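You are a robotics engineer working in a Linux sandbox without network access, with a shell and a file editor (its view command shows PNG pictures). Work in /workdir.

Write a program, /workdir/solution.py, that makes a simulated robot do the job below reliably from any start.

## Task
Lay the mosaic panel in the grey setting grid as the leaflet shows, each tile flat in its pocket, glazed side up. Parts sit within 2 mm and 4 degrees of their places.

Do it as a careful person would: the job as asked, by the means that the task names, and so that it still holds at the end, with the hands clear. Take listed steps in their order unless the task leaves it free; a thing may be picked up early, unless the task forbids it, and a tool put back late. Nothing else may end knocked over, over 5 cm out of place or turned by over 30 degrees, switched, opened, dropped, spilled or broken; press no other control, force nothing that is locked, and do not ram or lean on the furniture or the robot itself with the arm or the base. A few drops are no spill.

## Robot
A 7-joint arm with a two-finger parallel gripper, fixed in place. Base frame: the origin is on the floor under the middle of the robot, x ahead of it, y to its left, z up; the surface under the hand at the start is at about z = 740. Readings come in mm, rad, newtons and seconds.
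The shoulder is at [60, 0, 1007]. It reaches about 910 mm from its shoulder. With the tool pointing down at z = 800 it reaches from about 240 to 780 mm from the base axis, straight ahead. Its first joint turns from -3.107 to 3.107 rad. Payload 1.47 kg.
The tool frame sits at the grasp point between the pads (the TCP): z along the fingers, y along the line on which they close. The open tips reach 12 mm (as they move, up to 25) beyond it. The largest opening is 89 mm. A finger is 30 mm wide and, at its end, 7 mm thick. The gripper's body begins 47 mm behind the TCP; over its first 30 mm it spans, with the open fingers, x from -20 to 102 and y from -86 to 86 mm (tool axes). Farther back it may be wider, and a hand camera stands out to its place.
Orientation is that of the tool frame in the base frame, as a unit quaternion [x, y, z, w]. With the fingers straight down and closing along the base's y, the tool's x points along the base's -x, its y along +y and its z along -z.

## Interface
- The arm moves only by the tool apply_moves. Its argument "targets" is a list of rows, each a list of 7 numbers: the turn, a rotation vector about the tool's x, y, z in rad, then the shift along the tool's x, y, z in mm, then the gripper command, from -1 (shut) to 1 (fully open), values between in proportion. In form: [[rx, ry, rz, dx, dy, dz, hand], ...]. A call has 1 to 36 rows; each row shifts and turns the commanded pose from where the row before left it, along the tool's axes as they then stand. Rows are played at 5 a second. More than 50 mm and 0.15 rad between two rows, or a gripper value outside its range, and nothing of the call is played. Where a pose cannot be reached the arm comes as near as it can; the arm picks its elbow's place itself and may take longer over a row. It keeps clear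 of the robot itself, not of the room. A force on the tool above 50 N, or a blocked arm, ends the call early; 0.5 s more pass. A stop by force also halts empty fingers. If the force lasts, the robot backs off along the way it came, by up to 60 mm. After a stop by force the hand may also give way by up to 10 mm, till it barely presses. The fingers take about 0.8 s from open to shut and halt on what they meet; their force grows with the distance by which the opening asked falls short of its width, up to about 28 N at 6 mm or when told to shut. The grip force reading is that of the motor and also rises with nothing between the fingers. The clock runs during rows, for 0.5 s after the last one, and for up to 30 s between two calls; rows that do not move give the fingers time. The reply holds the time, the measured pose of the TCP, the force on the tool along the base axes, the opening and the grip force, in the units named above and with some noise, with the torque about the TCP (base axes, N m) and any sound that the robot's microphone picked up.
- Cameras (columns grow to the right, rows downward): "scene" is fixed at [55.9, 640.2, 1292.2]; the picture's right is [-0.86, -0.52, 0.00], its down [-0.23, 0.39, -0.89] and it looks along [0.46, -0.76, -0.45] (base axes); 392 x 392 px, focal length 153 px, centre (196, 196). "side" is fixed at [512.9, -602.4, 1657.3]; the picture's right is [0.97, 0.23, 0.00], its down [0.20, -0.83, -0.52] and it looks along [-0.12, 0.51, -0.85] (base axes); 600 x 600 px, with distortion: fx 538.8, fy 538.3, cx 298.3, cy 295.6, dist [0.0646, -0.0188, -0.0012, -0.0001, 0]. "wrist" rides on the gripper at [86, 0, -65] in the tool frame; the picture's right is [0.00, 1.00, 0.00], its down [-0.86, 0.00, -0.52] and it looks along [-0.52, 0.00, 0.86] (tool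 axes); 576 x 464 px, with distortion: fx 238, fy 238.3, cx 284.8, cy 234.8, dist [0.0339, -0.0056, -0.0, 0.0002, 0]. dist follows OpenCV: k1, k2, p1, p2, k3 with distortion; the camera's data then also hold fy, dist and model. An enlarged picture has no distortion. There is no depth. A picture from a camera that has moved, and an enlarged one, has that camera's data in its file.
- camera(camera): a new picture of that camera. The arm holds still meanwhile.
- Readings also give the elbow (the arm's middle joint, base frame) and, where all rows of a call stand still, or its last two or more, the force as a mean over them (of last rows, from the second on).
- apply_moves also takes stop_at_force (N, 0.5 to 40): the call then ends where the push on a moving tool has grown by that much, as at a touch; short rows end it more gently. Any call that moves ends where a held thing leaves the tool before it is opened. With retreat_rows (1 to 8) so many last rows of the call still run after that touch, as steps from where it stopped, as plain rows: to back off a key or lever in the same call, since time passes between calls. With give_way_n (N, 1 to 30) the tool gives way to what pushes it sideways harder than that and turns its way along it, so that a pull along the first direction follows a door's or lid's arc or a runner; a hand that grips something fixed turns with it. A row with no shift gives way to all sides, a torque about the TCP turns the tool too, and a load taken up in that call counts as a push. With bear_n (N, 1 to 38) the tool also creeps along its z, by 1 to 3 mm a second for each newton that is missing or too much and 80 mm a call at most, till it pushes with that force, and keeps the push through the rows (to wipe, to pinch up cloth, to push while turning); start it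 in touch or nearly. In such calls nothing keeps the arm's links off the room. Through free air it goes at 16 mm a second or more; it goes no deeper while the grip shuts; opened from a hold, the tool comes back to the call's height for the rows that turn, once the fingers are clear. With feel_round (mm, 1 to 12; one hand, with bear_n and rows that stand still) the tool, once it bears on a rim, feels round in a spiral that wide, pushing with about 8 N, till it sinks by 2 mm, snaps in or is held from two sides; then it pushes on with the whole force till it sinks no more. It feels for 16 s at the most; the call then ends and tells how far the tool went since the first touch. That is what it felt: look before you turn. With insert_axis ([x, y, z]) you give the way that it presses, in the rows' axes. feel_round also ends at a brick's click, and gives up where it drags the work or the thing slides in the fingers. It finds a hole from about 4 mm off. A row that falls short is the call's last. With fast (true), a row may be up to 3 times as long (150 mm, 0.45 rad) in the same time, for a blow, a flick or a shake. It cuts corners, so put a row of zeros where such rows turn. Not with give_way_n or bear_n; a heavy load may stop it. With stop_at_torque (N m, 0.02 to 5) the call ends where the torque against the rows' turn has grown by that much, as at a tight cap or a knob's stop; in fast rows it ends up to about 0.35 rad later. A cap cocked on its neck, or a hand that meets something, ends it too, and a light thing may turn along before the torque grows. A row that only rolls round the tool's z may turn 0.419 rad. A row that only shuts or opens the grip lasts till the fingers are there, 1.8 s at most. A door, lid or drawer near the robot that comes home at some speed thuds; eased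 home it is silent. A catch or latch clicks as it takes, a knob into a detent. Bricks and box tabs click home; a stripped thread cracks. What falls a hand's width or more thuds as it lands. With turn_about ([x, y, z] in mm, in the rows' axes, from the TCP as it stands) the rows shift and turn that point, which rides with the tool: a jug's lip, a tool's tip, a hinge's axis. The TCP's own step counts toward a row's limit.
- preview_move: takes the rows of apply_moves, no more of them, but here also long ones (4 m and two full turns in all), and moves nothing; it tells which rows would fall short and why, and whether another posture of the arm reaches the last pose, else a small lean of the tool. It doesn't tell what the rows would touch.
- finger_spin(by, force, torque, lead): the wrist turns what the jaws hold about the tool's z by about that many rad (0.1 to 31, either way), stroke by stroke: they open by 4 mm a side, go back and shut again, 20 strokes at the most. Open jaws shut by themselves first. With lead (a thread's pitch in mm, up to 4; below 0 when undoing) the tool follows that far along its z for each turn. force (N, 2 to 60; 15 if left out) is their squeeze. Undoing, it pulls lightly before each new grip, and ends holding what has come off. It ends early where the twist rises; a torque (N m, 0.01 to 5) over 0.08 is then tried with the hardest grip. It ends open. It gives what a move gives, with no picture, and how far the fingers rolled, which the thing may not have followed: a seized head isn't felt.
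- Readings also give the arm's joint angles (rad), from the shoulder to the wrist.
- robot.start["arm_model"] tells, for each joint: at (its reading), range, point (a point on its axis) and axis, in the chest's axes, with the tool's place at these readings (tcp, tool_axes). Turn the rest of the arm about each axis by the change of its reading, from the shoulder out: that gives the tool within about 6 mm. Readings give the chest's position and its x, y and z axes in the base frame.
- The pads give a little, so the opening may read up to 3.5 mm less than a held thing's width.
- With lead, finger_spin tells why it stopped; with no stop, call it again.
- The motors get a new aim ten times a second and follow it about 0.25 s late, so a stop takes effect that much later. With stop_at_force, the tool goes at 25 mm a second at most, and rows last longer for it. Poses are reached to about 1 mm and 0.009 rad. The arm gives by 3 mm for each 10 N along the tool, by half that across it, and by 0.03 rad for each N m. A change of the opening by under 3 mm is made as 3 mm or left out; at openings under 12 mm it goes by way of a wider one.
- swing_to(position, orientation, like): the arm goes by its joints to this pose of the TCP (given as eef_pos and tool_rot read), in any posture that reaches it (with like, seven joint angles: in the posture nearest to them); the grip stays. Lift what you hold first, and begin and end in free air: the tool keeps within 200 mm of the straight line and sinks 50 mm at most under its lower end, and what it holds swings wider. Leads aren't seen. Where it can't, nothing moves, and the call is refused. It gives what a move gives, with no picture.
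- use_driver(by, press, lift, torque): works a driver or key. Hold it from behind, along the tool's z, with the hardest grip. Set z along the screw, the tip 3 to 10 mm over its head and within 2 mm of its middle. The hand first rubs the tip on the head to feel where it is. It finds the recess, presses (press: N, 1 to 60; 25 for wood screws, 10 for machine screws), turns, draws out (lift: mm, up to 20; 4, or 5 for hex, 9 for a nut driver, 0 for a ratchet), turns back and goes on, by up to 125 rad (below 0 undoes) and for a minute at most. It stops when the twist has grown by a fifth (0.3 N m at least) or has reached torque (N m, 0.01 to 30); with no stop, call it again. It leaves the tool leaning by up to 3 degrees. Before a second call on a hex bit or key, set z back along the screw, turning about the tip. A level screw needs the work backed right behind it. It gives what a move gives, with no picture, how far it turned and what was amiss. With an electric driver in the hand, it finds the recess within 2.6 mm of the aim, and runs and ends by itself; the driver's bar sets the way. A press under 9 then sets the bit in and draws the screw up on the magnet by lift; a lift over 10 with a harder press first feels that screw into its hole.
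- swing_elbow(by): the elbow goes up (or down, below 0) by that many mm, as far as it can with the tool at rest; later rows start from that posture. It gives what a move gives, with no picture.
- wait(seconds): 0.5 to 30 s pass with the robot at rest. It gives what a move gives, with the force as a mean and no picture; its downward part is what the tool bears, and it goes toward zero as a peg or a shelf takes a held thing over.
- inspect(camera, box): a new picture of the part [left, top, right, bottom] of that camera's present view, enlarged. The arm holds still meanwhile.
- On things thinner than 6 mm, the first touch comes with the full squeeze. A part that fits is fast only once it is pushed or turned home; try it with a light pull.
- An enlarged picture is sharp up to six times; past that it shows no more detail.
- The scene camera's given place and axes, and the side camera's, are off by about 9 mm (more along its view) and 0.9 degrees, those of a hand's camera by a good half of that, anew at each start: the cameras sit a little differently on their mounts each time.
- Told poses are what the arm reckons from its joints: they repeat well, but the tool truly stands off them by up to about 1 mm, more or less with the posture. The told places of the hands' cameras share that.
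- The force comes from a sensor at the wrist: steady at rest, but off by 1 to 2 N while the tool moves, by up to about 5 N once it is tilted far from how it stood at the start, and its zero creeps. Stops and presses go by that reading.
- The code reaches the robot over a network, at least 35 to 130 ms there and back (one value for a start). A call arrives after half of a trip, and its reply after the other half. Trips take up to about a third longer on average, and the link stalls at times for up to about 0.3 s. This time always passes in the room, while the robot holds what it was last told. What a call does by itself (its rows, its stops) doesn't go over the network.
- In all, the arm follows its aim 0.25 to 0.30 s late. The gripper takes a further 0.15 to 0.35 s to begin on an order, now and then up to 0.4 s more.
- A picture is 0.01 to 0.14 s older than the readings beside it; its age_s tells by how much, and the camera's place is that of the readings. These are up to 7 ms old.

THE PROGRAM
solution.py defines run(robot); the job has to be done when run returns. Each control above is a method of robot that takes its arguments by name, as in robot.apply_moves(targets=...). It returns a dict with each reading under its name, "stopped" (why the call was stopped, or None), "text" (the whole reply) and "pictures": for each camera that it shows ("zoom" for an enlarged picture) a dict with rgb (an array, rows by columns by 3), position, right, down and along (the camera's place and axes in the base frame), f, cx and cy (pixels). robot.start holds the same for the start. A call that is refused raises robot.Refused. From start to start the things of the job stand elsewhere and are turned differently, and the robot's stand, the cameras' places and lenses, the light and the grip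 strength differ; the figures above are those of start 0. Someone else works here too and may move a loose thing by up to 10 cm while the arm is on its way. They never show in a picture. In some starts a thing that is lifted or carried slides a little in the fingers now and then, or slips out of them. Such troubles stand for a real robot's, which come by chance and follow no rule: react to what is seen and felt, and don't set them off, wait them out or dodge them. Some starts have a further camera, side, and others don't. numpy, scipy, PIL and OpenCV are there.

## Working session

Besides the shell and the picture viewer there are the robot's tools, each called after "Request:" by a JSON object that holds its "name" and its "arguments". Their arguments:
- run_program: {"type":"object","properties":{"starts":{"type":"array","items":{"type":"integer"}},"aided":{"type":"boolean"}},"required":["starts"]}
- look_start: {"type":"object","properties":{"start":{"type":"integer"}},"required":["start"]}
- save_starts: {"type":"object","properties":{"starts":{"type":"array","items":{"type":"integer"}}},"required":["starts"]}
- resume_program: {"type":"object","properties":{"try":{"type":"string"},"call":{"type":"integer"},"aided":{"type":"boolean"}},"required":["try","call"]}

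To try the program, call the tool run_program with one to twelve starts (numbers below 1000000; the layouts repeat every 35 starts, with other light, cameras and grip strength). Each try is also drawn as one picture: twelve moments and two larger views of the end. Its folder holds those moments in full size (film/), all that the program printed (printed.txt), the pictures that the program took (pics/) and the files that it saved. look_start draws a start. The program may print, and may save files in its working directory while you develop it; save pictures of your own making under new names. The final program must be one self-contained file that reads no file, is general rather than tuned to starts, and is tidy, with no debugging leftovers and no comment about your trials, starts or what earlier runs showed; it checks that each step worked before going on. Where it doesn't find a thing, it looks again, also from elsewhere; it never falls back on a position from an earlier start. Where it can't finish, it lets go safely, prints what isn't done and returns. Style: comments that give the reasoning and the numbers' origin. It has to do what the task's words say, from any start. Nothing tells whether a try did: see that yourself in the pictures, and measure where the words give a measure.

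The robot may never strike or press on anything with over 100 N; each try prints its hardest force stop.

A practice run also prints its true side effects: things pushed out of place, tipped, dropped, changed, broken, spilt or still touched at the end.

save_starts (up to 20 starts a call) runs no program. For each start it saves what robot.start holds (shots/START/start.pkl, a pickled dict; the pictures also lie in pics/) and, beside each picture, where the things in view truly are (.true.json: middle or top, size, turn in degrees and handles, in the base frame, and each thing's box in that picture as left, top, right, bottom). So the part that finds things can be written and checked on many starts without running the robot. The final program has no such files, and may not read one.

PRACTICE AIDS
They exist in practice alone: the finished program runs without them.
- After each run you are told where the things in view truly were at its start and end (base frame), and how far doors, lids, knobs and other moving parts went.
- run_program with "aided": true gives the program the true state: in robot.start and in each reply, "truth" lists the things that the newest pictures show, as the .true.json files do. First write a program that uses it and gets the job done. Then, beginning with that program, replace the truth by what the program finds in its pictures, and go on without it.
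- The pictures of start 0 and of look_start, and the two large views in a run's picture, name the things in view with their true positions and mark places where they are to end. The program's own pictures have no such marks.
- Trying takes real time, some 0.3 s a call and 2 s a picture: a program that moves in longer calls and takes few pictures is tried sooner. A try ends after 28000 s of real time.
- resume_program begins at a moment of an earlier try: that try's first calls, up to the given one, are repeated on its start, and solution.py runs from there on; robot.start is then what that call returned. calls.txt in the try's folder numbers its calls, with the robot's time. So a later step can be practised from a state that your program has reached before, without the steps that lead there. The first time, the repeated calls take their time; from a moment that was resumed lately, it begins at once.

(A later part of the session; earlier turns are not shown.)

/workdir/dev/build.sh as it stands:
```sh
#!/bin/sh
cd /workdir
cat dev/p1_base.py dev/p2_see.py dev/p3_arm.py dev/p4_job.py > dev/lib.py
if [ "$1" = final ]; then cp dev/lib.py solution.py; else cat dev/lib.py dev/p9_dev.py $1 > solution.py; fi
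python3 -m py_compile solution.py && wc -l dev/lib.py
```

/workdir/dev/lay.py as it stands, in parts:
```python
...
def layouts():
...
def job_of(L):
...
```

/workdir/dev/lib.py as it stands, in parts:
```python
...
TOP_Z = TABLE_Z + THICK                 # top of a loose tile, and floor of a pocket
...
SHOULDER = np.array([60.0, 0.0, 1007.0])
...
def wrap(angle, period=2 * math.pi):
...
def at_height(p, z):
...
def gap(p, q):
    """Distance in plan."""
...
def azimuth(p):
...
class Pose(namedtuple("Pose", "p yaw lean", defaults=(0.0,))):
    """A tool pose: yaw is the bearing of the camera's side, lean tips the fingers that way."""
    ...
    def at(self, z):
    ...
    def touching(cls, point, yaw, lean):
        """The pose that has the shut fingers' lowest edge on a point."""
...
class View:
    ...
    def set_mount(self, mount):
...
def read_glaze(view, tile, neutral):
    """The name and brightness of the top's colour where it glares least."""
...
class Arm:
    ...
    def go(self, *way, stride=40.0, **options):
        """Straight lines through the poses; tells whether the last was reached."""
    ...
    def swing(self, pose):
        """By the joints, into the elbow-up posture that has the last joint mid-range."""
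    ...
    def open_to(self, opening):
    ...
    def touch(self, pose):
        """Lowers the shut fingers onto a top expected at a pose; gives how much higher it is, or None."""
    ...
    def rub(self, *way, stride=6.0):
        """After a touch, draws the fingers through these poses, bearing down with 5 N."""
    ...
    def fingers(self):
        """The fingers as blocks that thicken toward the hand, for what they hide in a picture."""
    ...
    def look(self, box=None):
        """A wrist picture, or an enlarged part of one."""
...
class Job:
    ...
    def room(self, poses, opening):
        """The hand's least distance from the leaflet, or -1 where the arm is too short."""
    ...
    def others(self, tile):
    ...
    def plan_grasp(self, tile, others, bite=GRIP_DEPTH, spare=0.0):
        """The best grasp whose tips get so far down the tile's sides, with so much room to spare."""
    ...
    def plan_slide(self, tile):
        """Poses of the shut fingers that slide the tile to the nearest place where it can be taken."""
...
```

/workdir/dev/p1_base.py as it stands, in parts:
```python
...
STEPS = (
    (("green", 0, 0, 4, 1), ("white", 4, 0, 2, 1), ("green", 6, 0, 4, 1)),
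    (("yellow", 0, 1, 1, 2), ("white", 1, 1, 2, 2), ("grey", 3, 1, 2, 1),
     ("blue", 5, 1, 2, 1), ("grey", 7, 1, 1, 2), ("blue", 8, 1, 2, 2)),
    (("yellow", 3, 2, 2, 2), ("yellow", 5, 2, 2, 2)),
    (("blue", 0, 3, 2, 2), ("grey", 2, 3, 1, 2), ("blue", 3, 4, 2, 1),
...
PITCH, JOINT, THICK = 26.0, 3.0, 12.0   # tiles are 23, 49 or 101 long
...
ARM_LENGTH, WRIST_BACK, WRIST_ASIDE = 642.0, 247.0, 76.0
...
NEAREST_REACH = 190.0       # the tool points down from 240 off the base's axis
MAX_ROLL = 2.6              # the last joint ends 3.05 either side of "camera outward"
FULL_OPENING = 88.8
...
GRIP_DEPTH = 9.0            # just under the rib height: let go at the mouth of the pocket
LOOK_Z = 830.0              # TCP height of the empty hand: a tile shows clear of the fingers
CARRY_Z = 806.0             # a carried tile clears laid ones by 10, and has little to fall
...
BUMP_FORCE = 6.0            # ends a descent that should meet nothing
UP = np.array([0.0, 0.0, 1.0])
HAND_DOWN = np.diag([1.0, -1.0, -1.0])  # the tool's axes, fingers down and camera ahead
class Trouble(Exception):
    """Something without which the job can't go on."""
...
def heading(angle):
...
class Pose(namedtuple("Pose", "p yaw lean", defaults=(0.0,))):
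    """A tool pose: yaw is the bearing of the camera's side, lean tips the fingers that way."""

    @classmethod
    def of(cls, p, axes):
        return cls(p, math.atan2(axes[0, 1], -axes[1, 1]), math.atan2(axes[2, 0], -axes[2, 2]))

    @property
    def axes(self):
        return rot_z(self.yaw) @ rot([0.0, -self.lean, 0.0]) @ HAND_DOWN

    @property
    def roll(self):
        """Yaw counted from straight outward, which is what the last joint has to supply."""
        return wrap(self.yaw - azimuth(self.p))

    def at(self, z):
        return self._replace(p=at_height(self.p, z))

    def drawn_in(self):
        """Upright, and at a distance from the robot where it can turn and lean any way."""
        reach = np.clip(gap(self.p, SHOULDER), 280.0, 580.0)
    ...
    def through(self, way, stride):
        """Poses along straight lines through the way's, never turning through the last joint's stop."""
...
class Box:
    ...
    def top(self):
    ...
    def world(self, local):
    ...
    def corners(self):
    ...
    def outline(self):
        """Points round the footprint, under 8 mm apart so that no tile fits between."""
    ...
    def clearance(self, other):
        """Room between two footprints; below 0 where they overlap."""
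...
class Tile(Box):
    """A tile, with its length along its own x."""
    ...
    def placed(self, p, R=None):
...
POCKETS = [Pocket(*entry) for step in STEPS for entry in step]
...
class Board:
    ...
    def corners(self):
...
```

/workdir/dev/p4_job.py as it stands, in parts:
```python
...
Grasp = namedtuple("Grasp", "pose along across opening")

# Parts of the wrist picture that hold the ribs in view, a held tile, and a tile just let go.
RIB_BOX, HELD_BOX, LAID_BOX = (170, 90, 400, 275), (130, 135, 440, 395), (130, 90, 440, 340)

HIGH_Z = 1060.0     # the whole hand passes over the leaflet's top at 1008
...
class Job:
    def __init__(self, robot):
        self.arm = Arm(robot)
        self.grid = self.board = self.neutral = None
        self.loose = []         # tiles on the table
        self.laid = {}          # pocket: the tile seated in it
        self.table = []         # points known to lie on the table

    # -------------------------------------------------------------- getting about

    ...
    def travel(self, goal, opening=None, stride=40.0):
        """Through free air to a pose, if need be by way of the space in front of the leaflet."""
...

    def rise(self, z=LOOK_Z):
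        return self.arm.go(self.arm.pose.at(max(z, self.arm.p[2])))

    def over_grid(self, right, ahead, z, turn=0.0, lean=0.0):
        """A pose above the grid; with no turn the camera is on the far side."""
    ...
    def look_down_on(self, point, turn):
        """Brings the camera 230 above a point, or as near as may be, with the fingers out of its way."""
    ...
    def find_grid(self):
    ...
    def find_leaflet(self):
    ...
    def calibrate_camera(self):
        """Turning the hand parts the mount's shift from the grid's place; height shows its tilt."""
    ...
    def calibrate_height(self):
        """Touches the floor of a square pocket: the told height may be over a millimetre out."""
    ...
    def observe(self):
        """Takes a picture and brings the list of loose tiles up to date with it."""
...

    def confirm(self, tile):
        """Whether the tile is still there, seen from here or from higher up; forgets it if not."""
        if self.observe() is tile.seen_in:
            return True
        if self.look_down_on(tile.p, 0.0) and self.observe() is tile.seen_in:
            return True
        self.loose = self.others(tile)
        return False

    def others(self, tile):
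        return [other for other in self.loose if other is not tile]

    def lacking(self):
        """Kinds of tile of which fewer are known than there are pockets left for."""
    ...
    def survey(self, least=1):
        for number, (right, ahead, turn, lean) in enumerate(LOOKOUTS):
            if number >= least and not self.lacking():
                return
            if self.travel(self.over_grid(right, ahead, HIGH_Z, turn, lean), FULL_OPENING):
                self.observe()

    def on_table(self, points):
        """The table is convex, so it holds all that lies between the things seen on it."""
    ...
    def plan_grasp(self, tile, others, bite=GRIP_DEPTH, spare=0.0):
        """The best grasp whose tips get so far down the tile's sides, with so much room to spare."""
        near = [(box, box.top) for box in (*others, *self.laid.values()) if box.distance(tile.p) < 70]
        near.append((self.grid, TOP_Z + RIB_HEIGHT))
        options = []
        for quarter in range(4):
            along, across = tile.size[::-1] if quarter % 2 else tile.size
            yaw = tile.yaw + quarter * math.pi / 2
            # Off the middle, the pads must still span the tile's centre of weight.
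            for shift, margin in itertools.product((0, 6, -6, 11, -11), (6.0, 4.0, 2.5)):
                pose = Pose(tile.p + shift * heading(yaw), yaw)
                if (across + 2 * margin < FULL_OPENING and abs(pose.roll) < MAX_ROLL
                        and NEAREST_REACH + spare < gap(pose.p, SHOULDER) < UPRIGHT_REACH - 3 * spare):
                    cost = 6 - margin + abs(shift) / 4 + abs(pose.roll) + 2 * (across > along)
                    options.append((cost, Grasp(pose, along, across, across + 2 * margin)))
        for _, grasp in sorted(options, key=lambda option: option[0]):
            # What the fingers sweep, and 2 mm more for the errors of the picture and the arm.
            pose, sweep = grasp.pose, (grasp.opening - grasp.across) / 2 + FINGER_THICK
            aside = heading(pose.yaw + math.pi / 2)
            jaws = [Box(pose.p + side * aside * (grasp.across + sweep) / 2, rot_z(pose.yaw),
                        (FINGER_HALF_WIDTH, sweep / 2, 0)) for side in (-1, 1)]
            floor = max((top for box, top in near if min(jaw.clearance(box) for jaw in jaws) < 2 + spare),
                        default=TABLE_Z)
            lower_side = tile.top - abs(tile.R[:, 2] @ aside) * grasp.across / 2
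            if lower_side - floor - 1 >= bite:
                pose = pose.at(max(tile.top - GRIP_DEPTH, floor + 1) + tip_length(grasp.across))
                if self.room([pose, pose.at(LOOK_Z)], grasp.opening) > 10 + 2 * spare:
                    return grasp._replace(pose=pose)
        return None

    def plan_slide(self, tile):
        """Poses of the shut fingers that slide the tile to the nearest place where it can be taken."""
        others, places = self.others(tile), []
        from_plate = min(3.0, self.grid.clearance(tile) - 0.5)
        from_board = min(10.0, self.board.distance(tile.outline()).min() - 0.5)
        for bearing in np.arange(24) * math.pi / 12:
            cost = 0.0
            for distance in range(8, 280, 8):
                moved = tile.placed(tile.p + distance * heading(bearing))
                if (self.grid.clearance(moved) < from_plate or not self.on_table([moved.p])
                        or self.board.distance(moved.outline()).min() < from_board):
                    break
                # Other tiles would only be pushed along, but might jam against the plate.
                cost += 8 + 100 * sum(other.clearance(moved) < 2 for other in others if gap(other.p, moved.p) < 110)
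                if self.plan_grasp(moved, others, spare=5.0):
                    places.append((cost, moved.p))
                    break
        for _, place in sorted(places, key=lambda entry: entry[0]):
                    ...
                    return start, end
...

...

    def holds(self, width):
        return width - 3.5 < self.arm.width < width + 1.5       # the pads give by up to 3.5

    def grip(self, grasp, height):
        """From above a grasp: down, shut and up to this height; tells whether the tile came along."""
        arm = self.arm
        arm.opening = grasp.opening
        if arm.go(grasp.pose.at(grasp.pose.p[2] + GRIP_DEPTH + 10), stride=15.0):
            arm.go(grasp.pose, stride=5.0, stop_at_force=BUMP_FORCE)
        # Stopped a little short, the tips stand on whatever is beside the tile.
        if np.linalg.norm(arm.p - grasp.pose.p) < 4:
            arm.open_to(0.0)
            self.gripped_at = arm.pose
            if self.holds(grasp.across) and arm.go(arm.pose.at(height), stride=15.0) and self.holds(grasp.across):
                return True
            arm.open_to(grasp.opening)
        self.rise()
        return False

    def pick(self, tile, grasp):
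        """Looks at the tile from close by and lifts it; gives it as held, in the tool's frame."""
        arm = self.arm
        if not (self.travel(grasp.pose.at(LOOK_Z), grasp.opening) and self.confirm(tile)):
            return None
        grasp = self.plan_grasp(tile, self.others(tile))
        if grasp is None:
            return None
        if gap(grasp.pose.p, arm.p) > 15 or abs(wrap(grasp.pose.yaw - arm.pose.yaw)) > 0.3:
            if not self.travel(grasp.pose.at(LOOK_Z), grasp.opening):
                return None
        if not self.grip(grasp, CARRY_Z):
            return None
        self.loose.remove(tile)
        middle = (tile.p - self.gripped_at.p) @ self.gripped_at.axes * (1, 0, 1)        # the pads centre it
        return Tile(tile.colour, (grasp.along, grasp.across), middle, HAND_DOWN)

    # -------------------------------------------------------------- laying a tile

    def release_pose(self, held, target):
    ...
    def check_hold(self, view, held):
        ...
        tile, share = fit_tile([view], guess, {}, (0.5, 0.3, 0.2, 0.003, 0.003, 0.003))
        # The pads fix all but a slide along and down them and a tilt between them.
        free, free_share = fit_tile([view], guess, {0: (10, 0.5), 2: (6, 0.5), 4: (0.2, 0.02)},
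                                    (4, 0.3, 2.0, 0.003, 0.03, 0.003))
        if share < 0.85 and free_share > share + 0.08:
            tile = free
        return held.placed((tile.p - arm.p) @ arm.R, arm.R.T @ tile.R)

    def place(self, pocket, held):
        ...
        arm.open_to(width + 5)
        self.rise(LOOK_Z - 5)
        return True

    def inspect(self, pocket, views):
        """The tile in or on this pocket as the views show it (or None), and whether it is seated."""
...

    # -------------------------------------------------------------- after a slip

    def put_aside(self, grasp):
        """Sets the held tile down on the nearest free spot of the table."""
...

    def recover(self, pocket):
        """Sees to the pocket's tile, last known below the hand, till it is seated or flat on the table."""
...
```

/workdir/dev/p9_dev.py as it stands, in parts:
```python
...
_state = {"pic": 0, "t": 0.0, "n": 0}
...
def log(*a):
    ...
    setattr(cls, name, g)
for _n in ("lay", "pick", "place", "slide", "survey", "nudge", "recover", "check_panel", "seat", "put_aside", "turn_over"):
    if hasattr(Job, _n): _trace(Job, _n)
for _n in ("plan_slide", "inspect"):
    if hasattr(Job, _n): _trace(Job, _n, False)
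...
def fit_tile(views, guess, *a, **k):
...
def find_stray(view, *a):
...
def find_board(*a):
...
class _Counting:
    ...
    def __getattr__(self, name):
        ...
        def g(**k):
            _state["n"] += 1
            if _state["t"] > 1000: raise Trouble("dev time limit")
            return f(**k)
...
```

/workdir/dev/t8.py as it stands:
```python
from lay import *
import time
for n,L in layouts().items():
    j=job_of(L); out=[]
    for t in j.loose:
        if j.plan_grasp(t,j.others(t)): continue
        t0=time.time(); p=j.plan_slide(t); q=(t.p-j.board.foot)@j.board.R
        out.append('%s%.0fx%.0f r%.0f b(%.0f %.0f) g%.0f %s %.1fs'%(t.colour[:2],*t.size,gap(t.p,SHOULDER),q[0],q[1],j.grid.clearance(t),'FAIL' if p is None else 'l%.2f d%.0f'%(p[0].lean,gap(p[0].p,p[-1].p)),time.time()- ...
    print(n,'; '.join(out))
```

```bash
cd /workdir && cat > dev/t9.py <<'E'
from lay import *
Ls=layouts()
for n,L in Ls.items():
    j=job_of(L)
    for t in j.loose:
        if j.plan_grasp(t,j.others(t)) or j.plan_slide(t): continue
        q=(t.p-j.board.foot)@j.board.R; s=(SHOULDER-j.board.foot)@j.board.R
        print(n,t.kind,'r%.0f'%gap(t.p,SHOULDER),q[:2].round(),'shoulder',s[:2].round(),'yaw in board %.0f'%math.degrees(wrap(t.yaw-math.atan2(j.board.R[1,0],j.board.R[0,0]),math.pi)))
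        for op in (40.,0.):
            res=[]
            for lean in np.arange(0.25,1.25,0.1):
                for roll in np.arange(-1.5,1.51,0.1):
                    p=Pose.touching(at_height(t.p,TOP_Z),azimuth(t.p)+roll,lean)
                    res.append((j.room([p,p.at(p.p[2]+15)],op),lean,roll))
            res.sort(reverse=True); print('  op',op,[tuple(round(float(v),2) for v in r) for r in res[:3]], 'best lean<.9',[tuple(round(float(v),2) for v in r) for r in res if r[1]<.9][:1])
E
python3 dev/t9.py; ls runs/011_start11/film | head -20
```

```text
1 ('yellow', (49.0, 23.0)) r797 [247.  13.] shoulder [-181. -660.] yaw in board 58
  op 40.0 [(0.5, 1.15, 1.0), (-0.99, 1.05, 1.0), (-1.0, 1.15, 1.5)] best lean<.9 [(-1.0, 0.85, 1.5)]
  op 0.0 [(12.37, 1.15, 1.0), (12.01, 1.15, 0.9), (11.65, 1.15, 0.8)] best lean<.9 [(10.8, 0.85, 0.4)]
4 ('white', (49.0, 49.0)) r846 [283.  79.] shoulder [ -90. -680.] yaw in board 42
  op 40.0 [(21.74, 1.15, 0.7), (20.98, 1.05, 0.7), (20.16, 0.95, 0.7)] best lean<.9 [(14.52, 0.85, 0.6)]
  op 0.0 [(41.14, 1.15, 0.7), (40.39, 1.05, 0.7), (39.57, 0.95, 0.7)] best lean<.9 [(32.58, 0.85, 0.6)]
10 ('yellow', (49.0, 23.0)) r744 [245.  -6.] shoulder [ -84. -674.] yaw in board -55
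  op 40.0 [(20.46, 1.15, 1.2), (19.08, 1.05, 1.2), (18.6, 1.15, 1.1)] best lean<.9 [(16.12, 0.85, 1.2)]
  op 0.0 [(19.1, 1.15, 1.2), (18.77, 1.15, 1.1), (18.43, 1.15, 1.0)] best lean<.9 [(16.53, 0.25, -1.0)]
11 ('grey', (49.0, 23.0)) r741 [258.  84.] shoulder [ -65. -583.] yaw in board 37
  op 40.0 [(8.87, 1.15, 1.2), (7.67, 1.05, 1.2), (7.2, 1.15, 1.1)] best lean<.9 [(6.71, 0.85, 1.3)]
  op 0.0 [(23.51, 1.15, 1.2), (23.13, 1.15, 1.1), (22.76, 1.15, 1.0)] best lean<.9 [(16.02, 0.85, 1.3)]
16 ('yellow', (49.0, 49.0)) r858 [286.  84.] shoulder [ -30. -714.] yaw in board -62
  op 40.0 [(24.1, 1.15, 0.6), (23.41, 1.05, 0.6), (18.62, 1.15, 0.5)] best lean<.9 [(14.86, 0.85, 0.5)]
  op 0.0 [(43.54, 1.15, 0.6), (42.27, 1.05, 0.6), (36.87, 1.15, 0.5)] best lean<.9 [(33.77, 0.85, 0.5)]
27 ('green', (101.0, 23.0)) r772 [-253.   85.] shoulder [ -55. -661.] yaw in board -88
  op 40.0 [(4.99, 1.15, -1.1), (3.68, 1.05, -1.1), (3.19, 1.15, -1.0)] best lean<.9 [(1.05, 0.85, -1.1)]
  op 0.0 [(18.33, 1.15, -1.1), (17.94, 1.15, -1.0), (17.56, 1.15, -0.9)] best lean<.9 [(10.46, 0.85, -1.1)]
00_0s.png
01_17s.png
02_43s.png
03_63s.png
04_90s.png
05_106s.png
06_136s.png
07_161s.png
08_204s.png
09_240s.png
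10_300s.png
11_347s.png
```

```bash
cd /workdir && grep -n -A8 "> pick T(grey 49x23 277" runs/011_start3/log.txt | cut -c1-200; grep -n -A7 "> pick T(grey 49x23 24" runs/011_start11/log.txt | cut -c1-200; sed -n 153,157p runs/011_start3/calls.txt | cut -c1-400; python3 - <<'E'
import sys; sys.path.insert(0,'/workdir/dev')
from lay import *
for n,L in layouts().items():
    print(n,sorted((round(gap(t[2],SHOULDER)),round(t[2][0]),round(t[2][1])) for t in L['tiles'])[:2],end='; ')
E
```

```text
240: 177.7 #153  > pick T(grey 49x23 277.0 3.3 746.0 y2.336 t0.000) G(P(277.0 3.3 768.3 y5.477 l0.000) 49/23 open 35)
241- 182.5 #155   . at P(300.9 -0.9 829.9 y-0.493 l0.004) err [23.93 -4.20 -0.10] w 35.30 F [-0.40 0.60 0.10] elb 1269 q7 0.23 NOT-ARRIVED STOP stopped in row 18: the arm was blocked (arm near the rob
242- 182.5 #155   TRAVEL-FAILED P(277.0 3.3 830.0 y5.477 l0.000)
243- 182.5 #155  < pick = None
244- 182.5 #155  > pick T(grey 49x23 282.2 169.6 745.9 y1.575 t0.000) G(P(282.2 169.6 768.3 y1.575 l0.000) 49/23 open 35)
245- 186.4 #157   . at P(281.5 169.6 829.5 y1.574 l-0.004) err [-0.73 0.01 -0.50] w 35.30 F [-0.20 0.50 -0.20] elb 1293 q7 -1.09  
246- 186.4 #158   picture V32
247- 186.4 #158   tiles V32 1 (T(grey 49x23 282.3 170.1 746.0 y1.575 t0.000))
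248- 187.8 #159   . at P(281.9 169.6 787.6 y1.574 l0.000) err [-0.43 -0.48 0.24] w 35.30 F [-0.30 0.80 0.10] elb 1303 q7 -1.07  
--
558: 396.9 #335  > pick T(grey 49x23 277.4 3.2 746.0 y2.324 t0.000) G(P(277.4 3.2 768.3 y5.466 l0.000) 49/23 open 35)
559- 398.9 #337   . at P(277.4 2.9 829.0 y-0.815 l0.000) err [-0.04 -0.28 -1.00] w 34.60 F [-0.70 0.90 0.10] elb 1255 q7 0.98  
560- 398.9 #338   picture V62
561- 398.9 #338   tiles V62 1 (T(grey 49x23 277.9 3.8 745.9 y2.323 t0.000))
562- 400.3 #339   . at P(278.2 3.7 786.8 y-0.823 l-0.004) err [0.28 -0.11 -0.50] w 34.60 F [-0.40 0.70 0.30] elb 1285 q7 0.99  
563- 401.7 #340   . at P(277.5 3.7 768.6 y-0.815 l0.003) err [-0.42 -0.11 0.30] w 34.60 F [0.20 0.70 -0.40] elb 1295 q7 0.99  
564- 403.1 #341   . at P(277.6 3.7 768.6 y-0.815 l0.003) err [-0.11 -0.05 0.15] w 22.80 F [0.10 0.90 -0.20] elb 1295 q7 0.99  
565- 404.4 #342   . at P(277.8 3.6 806.3 y-0.815 l0.003) err [0.20 -0.10 0.30] w 22.80 F [-0.20 0.70 -0.10] elb 1271 q7 1.00  
566- 404.4 #342  < pick = T(grey 49x23 0.1 -0.0 22.7 y0.000 t0.000)
196: 149.1 #132  > pick T(grey 49x23 248.2 -67.4 746.0 y0.802 t0.000) G(P(248.2 -67.4 768.3 y0.802 l0.000) 49/23 open 35)
197- 151.2 #134   . at P(248.2 -66.6 829.2 y0.799 l0.001) err [-0.04 0.77 -0.80] w 35.20 F [0.30 0.10 -0.10] elb 1221 q7 -0.81  
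198- 151.2 #135   picture V30
199- 151.2 #135   tiles V30 2 (T(blue 49x23 286.7 26.3 746.0 y2.114 t0.000), T(None 49x23 248.3 -67.5 745.9 y0.781 t0.000))
200- 152.4 #136   . at P(248.1 -67.2 787.3 y0.781 l-0.002) err [-0.19 0.29 0.03] w 35.20 F [0.10 0.10 -0.10] elb 1262 q7 -0.78  
201- 153.8 #137   . at P(248.3 -67.3 768.0 y0.775 l-0.002) err [0.01 0.19 -0.27] w 35.20 F [0.20 0.00 -0.10] elb 1278 q7 -0.70  
202- 155.2 #138   . at P(248.2 -67.3 768.1 y0.775 l-0.002) err [-0.10 0.10 -0.04] w 22.80 F [0.10 -0.10 0.20] elb 1278 q7 -0.70  
203- 156.4 #139   . at P(247.6 -66.9 806.5 y0.775 l-0.002) err [-0.60 0.40 0.50] w 22.80 F [0.30 0.40 -0.20] elb 1236 q7 -0.73  
153 177.8 s inspect
154 177.9 s preview_move
155 182.5 s apply_moves
156 182.6 s preview_move
157 186.4 s apply_moves
0 [(277, 332, -51), (283, 321, 110)]; 1 [(318, 292, 218), (344, 197, 316)]; 2 [(317, 314, 191), (349, 376, 147)]; 3 [(217, 277, 3), (236, 269, -108)]; 4 [(327, 230, 280), (333, 348, 168)]; 5 [(270, 330, 12), (308, 338, -131)]; 6 [(295, 307, -161), (371, 385, -178)]; 7 [(200, 248, 66), (239, 284, -83)]; 8 [(268, 320, -64), (300, 333, -124)]; 9 [(377, 324, 269), (400, 235, 360)]; 10 [(321, 345, 147), (341, 372, -136)]; 11 [(200, 248, -69), (227, 286, 23)]; 16 [(388, 436, 96), (428, 442, 193)]; 23 [(283, 343, -4), (302, 321, 151)]; 27 [(317, 297, 210), (329, 354, 148)]; 31 [(226, 268, 88), (244, 290, -83)]; 
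```

```bash
cd /workdir && python3 - <<'E'
p='dev/p4_job.py'; s=open(p).read()

s=s.replace('''        self.table = []         # points known to lie on the table
''','''        self.table = []         # points known to lie on the table
        self.missed = Counter()     # kinds of tile that a whole survey didn't turn up
''')

s=s.replace('''    def rise(self, z=LOOK_Z):''','''    def approach(self, goal, opening):
        """Travels with an empty hand; where the arm's posture is in the way, again from a fresh one."""
        if self.travel(goal, opening):
            return True
        # A swing may sink by 50 and stray by 200, so it is made well above the leaflet.
        here, there = (Pose(at_height(SHOULDER + 430 * heading(azimuth(pose.p)), HIGH_Z + 70), pose.yaw)
                       for pose in (self.arm.pose, goal))
        return self.travel(here) and self.arm.swing(there) and self.travel(goal, opening)

    def rise(self, z=LOOK_Z):''')

old=s[s.index('    def confirm(self'):s.index('    def others(self')]
s=s.replace(old,'''    def confirm(self, tile, from_here=True):
        """Whether the tile is still there, seen from here or from higher up; forgets it if not."""
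        if from_here and self.observe() is tile.seen_in:
            return True
        for turn in (0.0, 1.0, -1.0):       # the glare differs from side to side
            if tile in self.loose and self.look_down_on(tile.p, turn) and self.observe() is tile.seen_in:
                return True
        self.loose = self.others(tile)
        return False

''')
s=s.replace('''            if self.travel(self.over_grid(right, ahead, HIGH_Z, turn, lean), FULL_OPENING):
                self.observe()
''','''            if self.travel(self.over_grid(right, ahead, HIGH_Z, turn, lean), FULL_OPENING):
                self.observe()
        self.missed = self.lacking()
''')
s=s.replace("and NEAREST_REACH + spare < gap(pose.p, SHOULDER)","and NEAREST_REACH + 3 * spare < gap(pose.p, SHOULDER)")

old=s[s.index('    def plan_slide(self'):s.index('    def holds(self')]
s=s.replace(old,'''    def free_places(self, tile):
        """Places to which the tile can be slid in a straight line and then taken, the best first."""
        others, places = self.others(tile), []
        from_plate = min(3.0, self.grid.clearance(tile) - 0.5)
        from_board = min(10.0, self.board.distance(tile.outline()).min() - 0.5)
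        for bearing in np.arange(24) * math.pi / 12:
            cost = 0.0
            for distance in range(8, 320, 8):
                moved = tile.placed(tile.p + distance * heading(bearing))
                if (self.grid.clearance(moved) < from_plate or not self.on_table([moved.p])
                        or self.board.distance(moved.outline()).min() < from_board):
                    break
                # Other tiles would only be pushed along, but might jam against the plate.
                cost += 8 + 100 * sum(other.clearance(moved) < 2 for other in others if gap(other.p, moved.p) < 110)
                if self.plan_grasp(moved, others, spare=tile.spare + 5):
                    places.append((cost, moved.p))
                    break
        return [place for _, place in sorted(places, key=lambda entry: entry[0])]

    def plan_slide(self, tile):
        """First and last pose of the shut fingers that slide the tile to where it can be taken."""
        # Leaning gains reach, and even 0.25 lifts all but one edge of the fingers over the ribs.
        # Leaning from the side and pressing off the middle keep the hand from the leaflet's ends.
        starts = []
        offsets = [{0, half - 11, 11 - half} if half > 20 else {0} for half in tile.half[:2]]
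        for x, y, lean, roll in itertools.product(*offsets, (-0.25, 0.25, 0.45, 0.65, 0.85), np.arange(-1.4, 1.5, 0.2)):
            start = Pose.touching(tile.world((x, y, THICK / 2)), azimuth(tile.p) + roll, lean)
            room = self.room([start, start.at(LOOK_Z)], 0.0)
            if room > 5:
                starts.append((max(30 - room, 0) + 5 * abs(lean - 0.25) + 2 * abs(roll) + math.hypot(x, y) / 5,
                               min(room, 20) - 3, start))
        starts.sort(key=lambda entry: entry[0])
        for place, (_, room, start) in itertools.product(self.free_places(tile), starts[:60]):
            end = start._replace(p=start.p + place - tile.p)
            way = start.through([start, end, end.at(LOOK_Z)], 20.0)
            wrists = [pose.p - WRIST_BACK * pose.axes[:, 2] for pose in (start, end)]
            if min(gap(wrist, SHOULDER) for wrist in wrists) > NEAREST_REACH and self.room(way, 0.0) > room:
                return start, end
        return None

    def slide(self, tile):
        """Slides a tile clear: the rubber pads drag on it harder than the table does."""
        arm = self.arm
        plan = self.plan_slide(tile) if self.confirm(tile, from_here=False) else None
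        if plan is None or not self.approach(plan[0].at(LOOK_Z), 0.0):
            return False
        start, end = plan
        touched = arm.touch(start) is not None
        if touched:
            arm.rub(end)
            tile.p = tile.p + at_height(arm.p - start.p, 0)
        self.rise()
        return touched

''')

old=s[s.index('    def grip(self, grasp'):s.index('    # -------------------------------------------------------------- laying a tile')]
s=s.replace(old,'''    def grip(self, grasp, height):
        """From above a grasp: down, shut and up to this height; gives the pose it shut in, or None."""
        arm = self.arm
        arm.opening = grasp.opening
        if arm.go(grasp.pose.at(grasp.pose.p[2] + GRIP_DEPTH + 10), stride=15.0):
            arm.go(grasp.pose, stride=5.0, stop_at_force=BUMP_FORCE)
        # Stopped a little short, the tips stand on whatever is beside the tile.
        if np.linalg.norm(arm.p - grasp.pose.p) < 4:
            arm.open_to(0.0)
            shut_in = arm.pose
            if self.holds(grasp.across) and arm.go(shut_in.at(height), stride=15.0) and self.holds(grasp.across):
                return shut_in
            arm.open_to(grasp.opening)
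        self.rise()
        return None

    def pick(self, tile, grasp):
        """Looks at the tile from close by and lifts it; gives it as held, in the tool's frame."""
        arm = self.arm
        if not (self.approach(grasp.pose.at(LOOK_Z), grasp.opening) and self.confirm(tile)):
            return None
        grasp = self.plan_grasp(tile, self.others(tile), spare=tile.spare)
        if grasp is None:
            return None
        if gap(grasp.pose.p, arm.p) > 15 or abs(wrap(grasp.pose.yaw - arm.pose.yaw)) > 0.3:
            if not self.approach(grasp.pose.at(LOOK_Z), grasp.opening):
                return None
        pose = self.grip(grasp, CARRY_Z)
        if pose is None:
            return None
        self.loose.remove(tile)
        middle = (tile.p - pose.p) @ pose.axes * (1, 0, 1)      # the pads centre it
        return Tile(tile.colour, (grasp.along, grasp.across), middle, HAND_DOWN)

''')

s=s.replace('''        # The pads fix all but a slide along and down them and a tilt between them.
        free, free_share = fit_tile([view], guess, {0: (10, 0.5), 2: (6, 0.5), 4: (0.2, 0.02)},
                                    (4, 0.3, 2.0, 0.003, 0.03, 0.003))
        if share < 0.85 and free_share > share + 0.08:
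            tile = free
''','''        if share < 0.85:
            # The pads fix all but a slide along and down them and a tilt between them.
            free, free_share = fit_tile([view], guess, {0: (10, 0.5), 2: (6, 0.5), 4: (0.2, 0.02)},
                                        (4, 0.3, 2.0, 0.003, 0.03, 0.003))
            if free_share > share + 0.08:
                tile = free
''')
s=s.replace('''        self.rise(LOOK_Z - 5)
        return True

    def inspect(''','''        self.rise(pose.p[2] + 12)
        return True

    def inspect(''')

old=s[s.index('    def inspect(self'):s.index('    # -------------------------------------------------------------- after a slip')]
s=s.replace(old,'''    def fingers_on(self, tile):
        """The pose that has the shut fingers lengthwise on the middle of a tile's top."""
        yaw = self.arm.pose.yaw + wrap(tile.yaw - self.arm.pose.yaw, tile.symmetry)
        if abs(wrap(yaw - azimuth(tile.p))) > MAX_ROLL:
            yaw += math.pi
        return Pose.touching(tile.p + UP * THICK / 2, yaw, 0.0)

    def seat(self, pocket):
        """Feels whether the tile lies flat in its pocket, and works it in if it doesn't."""
        arm, target = self.arm, pocket.tile(self.grid)
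        pose = self.fingers_on(target)
        for radius, way_round in ((4, 1), (6, -1), (8, 1), (6, -1), (0, 0)):
            # A touch repeats to 0.3, and with one edge on a rib a tile is 2.5 proud under the fingers.
            proud = arm.touch(pose)
            if proud is not None and abs(proud) < 1.0:
                self.laid[pocket] = target
            if pocket in self.laid or proud is None or not 0 < proud < 8 or radius == 0:
                break
            # Rubbed round in circles and twisted to and fro, it finds the place where it drops in.
            arm.rub(*(Pose(pose.p + radius * min(a / 1.5, 1) * heading(pose.yaw + way_round * a),
                           pose.yaw + 0.02 * radius * math.sin(1.5 * a)) for a in np.arange(1, 27) * 0.5), pose)
        self.rise()
        return pocket in self.laid

''')

old=s[s.index('    def recover(self'):]
s=s.replace(old,'''    def push_home(self, pocket, tile):
        """Rubs a tile that lies on the ribs toward its pocket."""
        start, target = self.fingers_on(tile), pocket.tile(self.grid)
        if self.approach(start.at(LOOK_Z), 0.0) and self.arm.touch(start) is not None:
            way = at_height(target.p - tile.p, 0)
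            self.arm.rub(Pose(start.p + way * min(1.0, 40 / (np.linalg.norm(way) + 0.1)),
                              start.yaw + np.clip(wrap(target.yaw - tile.yaw, tile.symmetry), -0.4, 0.4)), stride=3.0)
        self.rise()

    def recover(self, pocket):
        """Sees to the pocket's tile, last known below the hand, till it is seated or flat on the table."""
        arm, place = self.arm, self.arm.p
        for attempt in range(9):
            self.rise()
            if not self.look_down_on(place, (1.5, -1.5, 0.0)[attempt % 3]):
                continue
            view = self.observe()
            if pocket.kind not in self.lacking():
                return
            tile = find_stray(view, pocket.kind, place, [*self.loose, *self.laid.values()], self.neutral)
            if tile is None:
                continue
            place, target = tile.p, pocket.tile(self.grid)
            at_pocket = gap(tile.p, target.p) < 8 and abs(wrap(tile.yaw - target.yaw, tile.symmetry)) < 0.15
            grasp = next(filter(None, (self.plan_grasp(tile, self.loose, bite) for bite in (8, 5, 2))), None)
            if grasp is None or (at_pocket and attempt < 2):
                self.push_home(pocket, tile)
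                if gap(arm.p, target.p) < 8 and self.seat(pocket):
                    return
            elif self.approach(grasp.pose.at(LOOK_Z), grasp.opening) and self.grip(grasp, CARRY_Z + 12):
                self.put_aside(grasp)
                place = arm.p
        raise Trouble("a tile slipped from the fingers and couldn't be retrieved")

    # -------------------------------------------------------------- the whole panel

    def lay(self, pocket):
        """Fetches a tile for the pocket and lays it, with a few tries."""
        for attempt in range(7):
            # With a tile unaccounted for, another may have been taken for the wrong colour.
            if self.lacking() - self.missed:
                self.survey()
            grasps = {tile: self.plan_grasp(tile, self.others(tile), spare=tile.spare)
                      for tile in self.loose if tile.kind == pocket.kind}
            if not grasps:
                self.missed.clear()
                return
            # A tile that can be taken as it lies goes first: that makes room for the others.
            tile = min(grasps, key=lambda t: (t.setbacks + 1.5 * (grasps[t] is None), gap(t.p, self.arm.p)))
            if grasps[tile] is None:
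                tile.setbacks += not self.slide(tile)
                continue
            held = self.pick(tile, grasps[tile])
            if held is None:
                tile.setbacks += 1
                continue
            if not (self.place(pocket, held) and self.seat(pocket)):
                if self.holds(held.size[1]) and self.arm.opening == 0:
                    self.rise(CARRY_Z + 12)
                    self.put_aside(Grasp(None, *held.size, held.size[1] + 8))
                self.recover(pocket)
            if pocket in self.laid:
                return

    def check_panel(self):
        """Looks at the panel from both ends and feels any tile that doesn't show glazed in its place."""
        doubtful = set(self.laid)
        for turn in (1.57, -1.57):
            if self.approach(self.over_grid(63 * np.sign(turn), 0, 900, turn, lean=0.3), FULL_OPENING):
                view = self.arm.look(PANEL_BOX)
                doubtful -= {pocket for pocket in doubtful if self.shows_laid(view, pocket)}
        for pocket in sorted(doubtful, key=POCKETS.index):
            if self.approach(self.fingers_on(self.laid[pocket]).at(LOOK_Z), 0.0):
                del self.laid[pocket]
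                self.seat(pocket)

    def shows_laid(self, view, pocket):
        target = self.laid[pocket]
        tile, share = fit_tile([view], target, {0: (5, 0.5), 1: (5, 0.5), 5: (0.09, 0.03)},
                               (3, 3, 1.5, 0.05, 0.05, 0.04),
                               [tile for tile in self.laid.values() if tile is not target], sunk=True)
        # On a rib a tile stands 2.2 higher in its middle and at least 1.3 to one side.
        return (share > 0.7 and np.linalg.norm(tile.p - target.p) < 1.7 and tile.tilt < 0.04
                and read_glaze(view, target, self.neutral)[0] == pocket.colour)

    def lay_steps(self):
        """The leaflet's steps in their order; within a step, a tile that gives trouble may wait."""
        for number, step in enumerate(STEPS):
            pockets = [pocket for pocket in POCKETS if (pocket.colour, *pocket.cells) in step]
            for pocket in pockets * 3:
                if pocket not in self.laid:
                    self.lay(pocket)
            if not all(pocket in self.laid for pocket in pockets):
                raise Trouble("step %d of the leaflet couldn't be finished" % (number + 2))

    def work(self):
        self.find_grid()
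        views = self.find_leaflet()
        self.calibrate_camera()
        self.calibrate_height()
        for view in views:
            view.set_mount(self.arm.mount)
        self.board = find_board(views, self.grid, self.neutral) or self.board
        self.table += list(self.grid.corners()[:, :2]) + list(self.board.corners()[:, :2])
        self.survey(least=3)
        for attempt in range(3):
            self.lay_steps()
            self.check_panel()
            if len(self.laid) == len(POCKETS):
                return

    def withdraw(self):
        """Sets down whatever is held and takes the open hand up, clear of the work."""
        arm = self.arm
        if arm.opening == 0 and arm.width > 10:
            self.put_aside(Grasp(None, 2 * PITCH, arm.width, arm.width + 8))
        self.rise(900.0)
        arm.open_to(FULL_OPENING)


def run(robot):
    job = Job(robot)
    for stage in (job.work, job.withdraw):
        try:
            stage()
        except (Trouble, robot.Refused) as trouble:
            print("Stopped:", trouble)
    missing = [str(pocket) for pocket in POCKETS if pocket not in job.laid]
    print("Not laid: " + "; ".join(missing) if missing else "All %d tiles lie flat in their pockets." % len(POCKETS))
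''')
s=s.replace('''a held tile, and a tile just let go.
RIB_BOX, HELD_BOX, LAID_BOX = (170, 90, 400, 275), (130, 135, 440, 395), (130, 90, 440, 340)''','''a held tile, and the whole panel.
RIB_BOX, HELD_BOX, PANEL_BOX = (170, 90, 400, 275), (130, 135, 440, 395), (130, 10, 440, 330)''')
open(p,'w').write(s)

p='dev/p1_base.py'; s=open(p).read()
s=s.replace('''    @property
    def symmetry(self):''','''    @property
    def spare(self):
        """Extra room that its grasp needs: after failures, a different grasp or place is wanted."""
        return min(4.0 * max(self.setbacks - 1, 0), 12.0)

    @property
    def symmetry(self):''')
open(p,'w').write(s)

p='dev/p9_dev.py'; s=open(p).read()
s=s.replace('"nudge", "recover"','"push_home", "recover"').replace('("plan_slide", "inspect")','("plan_slide", "shows_laid")')
s=s.replace('if _state["t"] > 1000: raise','if _state["t"] > 1500: raise')
open(p,'w').write(s)
E
dev/build.sh; python3 dev/t8.py
```

```text
1456 dev/lib.py
0 
1 bl49x49 r705 b(-276 39) g148 l0.65 d24 0.2s; gr101x23 r808 b(341 -42) g178 l0.45 d168 0.3s; bl49x49 r793 b(424 -146) g271 l0.45 d104 0.4s; ye49x23 r797 b(247 13) g156 l0.85 d104 0.1s
2 gr101x23 r819 b(-548 -6) g340 l0.65 d136 0.1s; ye49x49 r792 b(-425 33) g239 l0.45 d104 0.2s; gr101x23 r743 b(-291 32) g122 l0.25 d48 0.2s; gr101x23 r762 b(341 -50) g235 l0.25 d72 0.1s; bl49x49 r802 b(268 39) g217 l0.45 d128 0.1s
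3 
4 gr101x23 r422 b(157 -338) g7 l0.25 d16 0.1s; wh49x49 r846 b(283 79) g217 l0.85 d200 0.2s; ye49x49 r737 b(381 -114) g190 l0.25 d48 0.4s; wh49x23 r769 b(272 -1) g159 l0.45 d96 0.6s; gr49x23 r720 b(469 -226) g296 l0.25 d32 0.1s
5 wh49x23 r734 b(-428 88) g278 l0.25 d40 0.4s; bl49x49 r754 b(276 -44) g204 l0.25 d64 0.4s
6 gr49x23 r764 b(454 -21) g323 l0.25 d72 0.4s; gr101x23 r723 b(-534 -63) g352 l0.25 d40 0.7s; gr49x23 r731 b(-425 28) g265 l0.25 d40 0.4s
7 
8 bl49x23 r713 b(-410 13) g254 l0.25 d24 0.5s; gr101x23 r736 b(450 -176) g307 l0.25 d48 0.2s; ye49x49 r717 b(326 -79) g190 l0.25 d24 0.5s
9 gr101x23 r724 b(-350 -30) g69 l0.25 d40 0.5s; gr101x23 r827 b(-379 68) g142 l0.65 d256 0.3s; wh49x23 r729 b(-574 -135) g269 l0.25 d40 0.3s
10 gr101x23 r818 b(443 -49) g268 l0.65 d144 0.4s; gr49x23 r771 b(319 -17) g207 l0.45 d88 0.3s; ye49x23 r744 b(245 -6) g155 l0.25 d56 0.2s; gr101x23 r764 b(-460 -9) g288 l0.25 d80 0.1s; gr49x23 r771 b(-323 60) g233 l0.45 d80 0.2s
11 bl49x49 r761 b(414 9) g242 l0.25 d72 0.2s; gr49x23 r741 b(258 84) g208 l0.85 d88 0.2s
16 bl49x49 r827 b(-501 -34) g328 l0.65 d160 0.7s; gr49x23 r829 b(-411 23) g269 l0.65 d224 1.0s; gr101x23 r465 b(159 -289) g3 l0.25 d16 0.4s; ye49x49 r858 b(286 84) g215 l0.85 d240 0.4s; wh49x49 r720 b(421 -152) g258 l0.25 d32 0.2s
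23 bl49x23 r767 b(-272 138) g248 l0.85 d88 0.2s; gr101x23 r714 b(437 -212) g294 l0.25 d32 0.1s; ye49x23 r752 b(366 -71) g252 l0.25 d72 0.4s
27 gr101x23 r772 b(-253 85) g164 l0.85 d96 0.1s; ye49x49 r782 b(371 -5) g213 l0.45 d96 0.4s; wh49x23 r711 b(367 -89) g204 l0.25 d16 0.1s; gr49x23 r776 b(308 24) g192 l0.45 d88 0.4s
31 bl49x49 r738 b(409 -90) g307 l0.25 d48 0.2s; ye49x23 r761 b(327 15) g261 l0.25 d72 0.1s
```

```bash
cd /workdir && cat > dev/x_veer.py <<'E'

import random
_veer = {}
_rp = Job.release_pose
def _rp2(self, held, target):
    pose = _rp(self, held, target)
    d = _veer.get("d")
    if d is None: return pose
    return Pose(pose.p + self.grid.R @ (d[0], d[1], 0), pose.yaw + d[2])
Job.release_pose = _rp2
_pl = Job.place
def _pl2(self, pocket, held):
    _veer["d"] = None
    if random.random() < 0.5:
        a = random.uniform(-2.0, 0.5); r = random.uniform(1.8, 4.0)
        _veer["d"] = (r * math.cos(a), r * math.sin(a), random.uniform(-1, 1) * 1.5 / (pocket.size[0] / 2))
        log("VEER", np.array(_veer["d"]))
    return _pl(self, pocket, held)
Job.place = _pl2
E
dev/build.sh dev/x_veer.py
```

```text
1456 dev/lib.py
```

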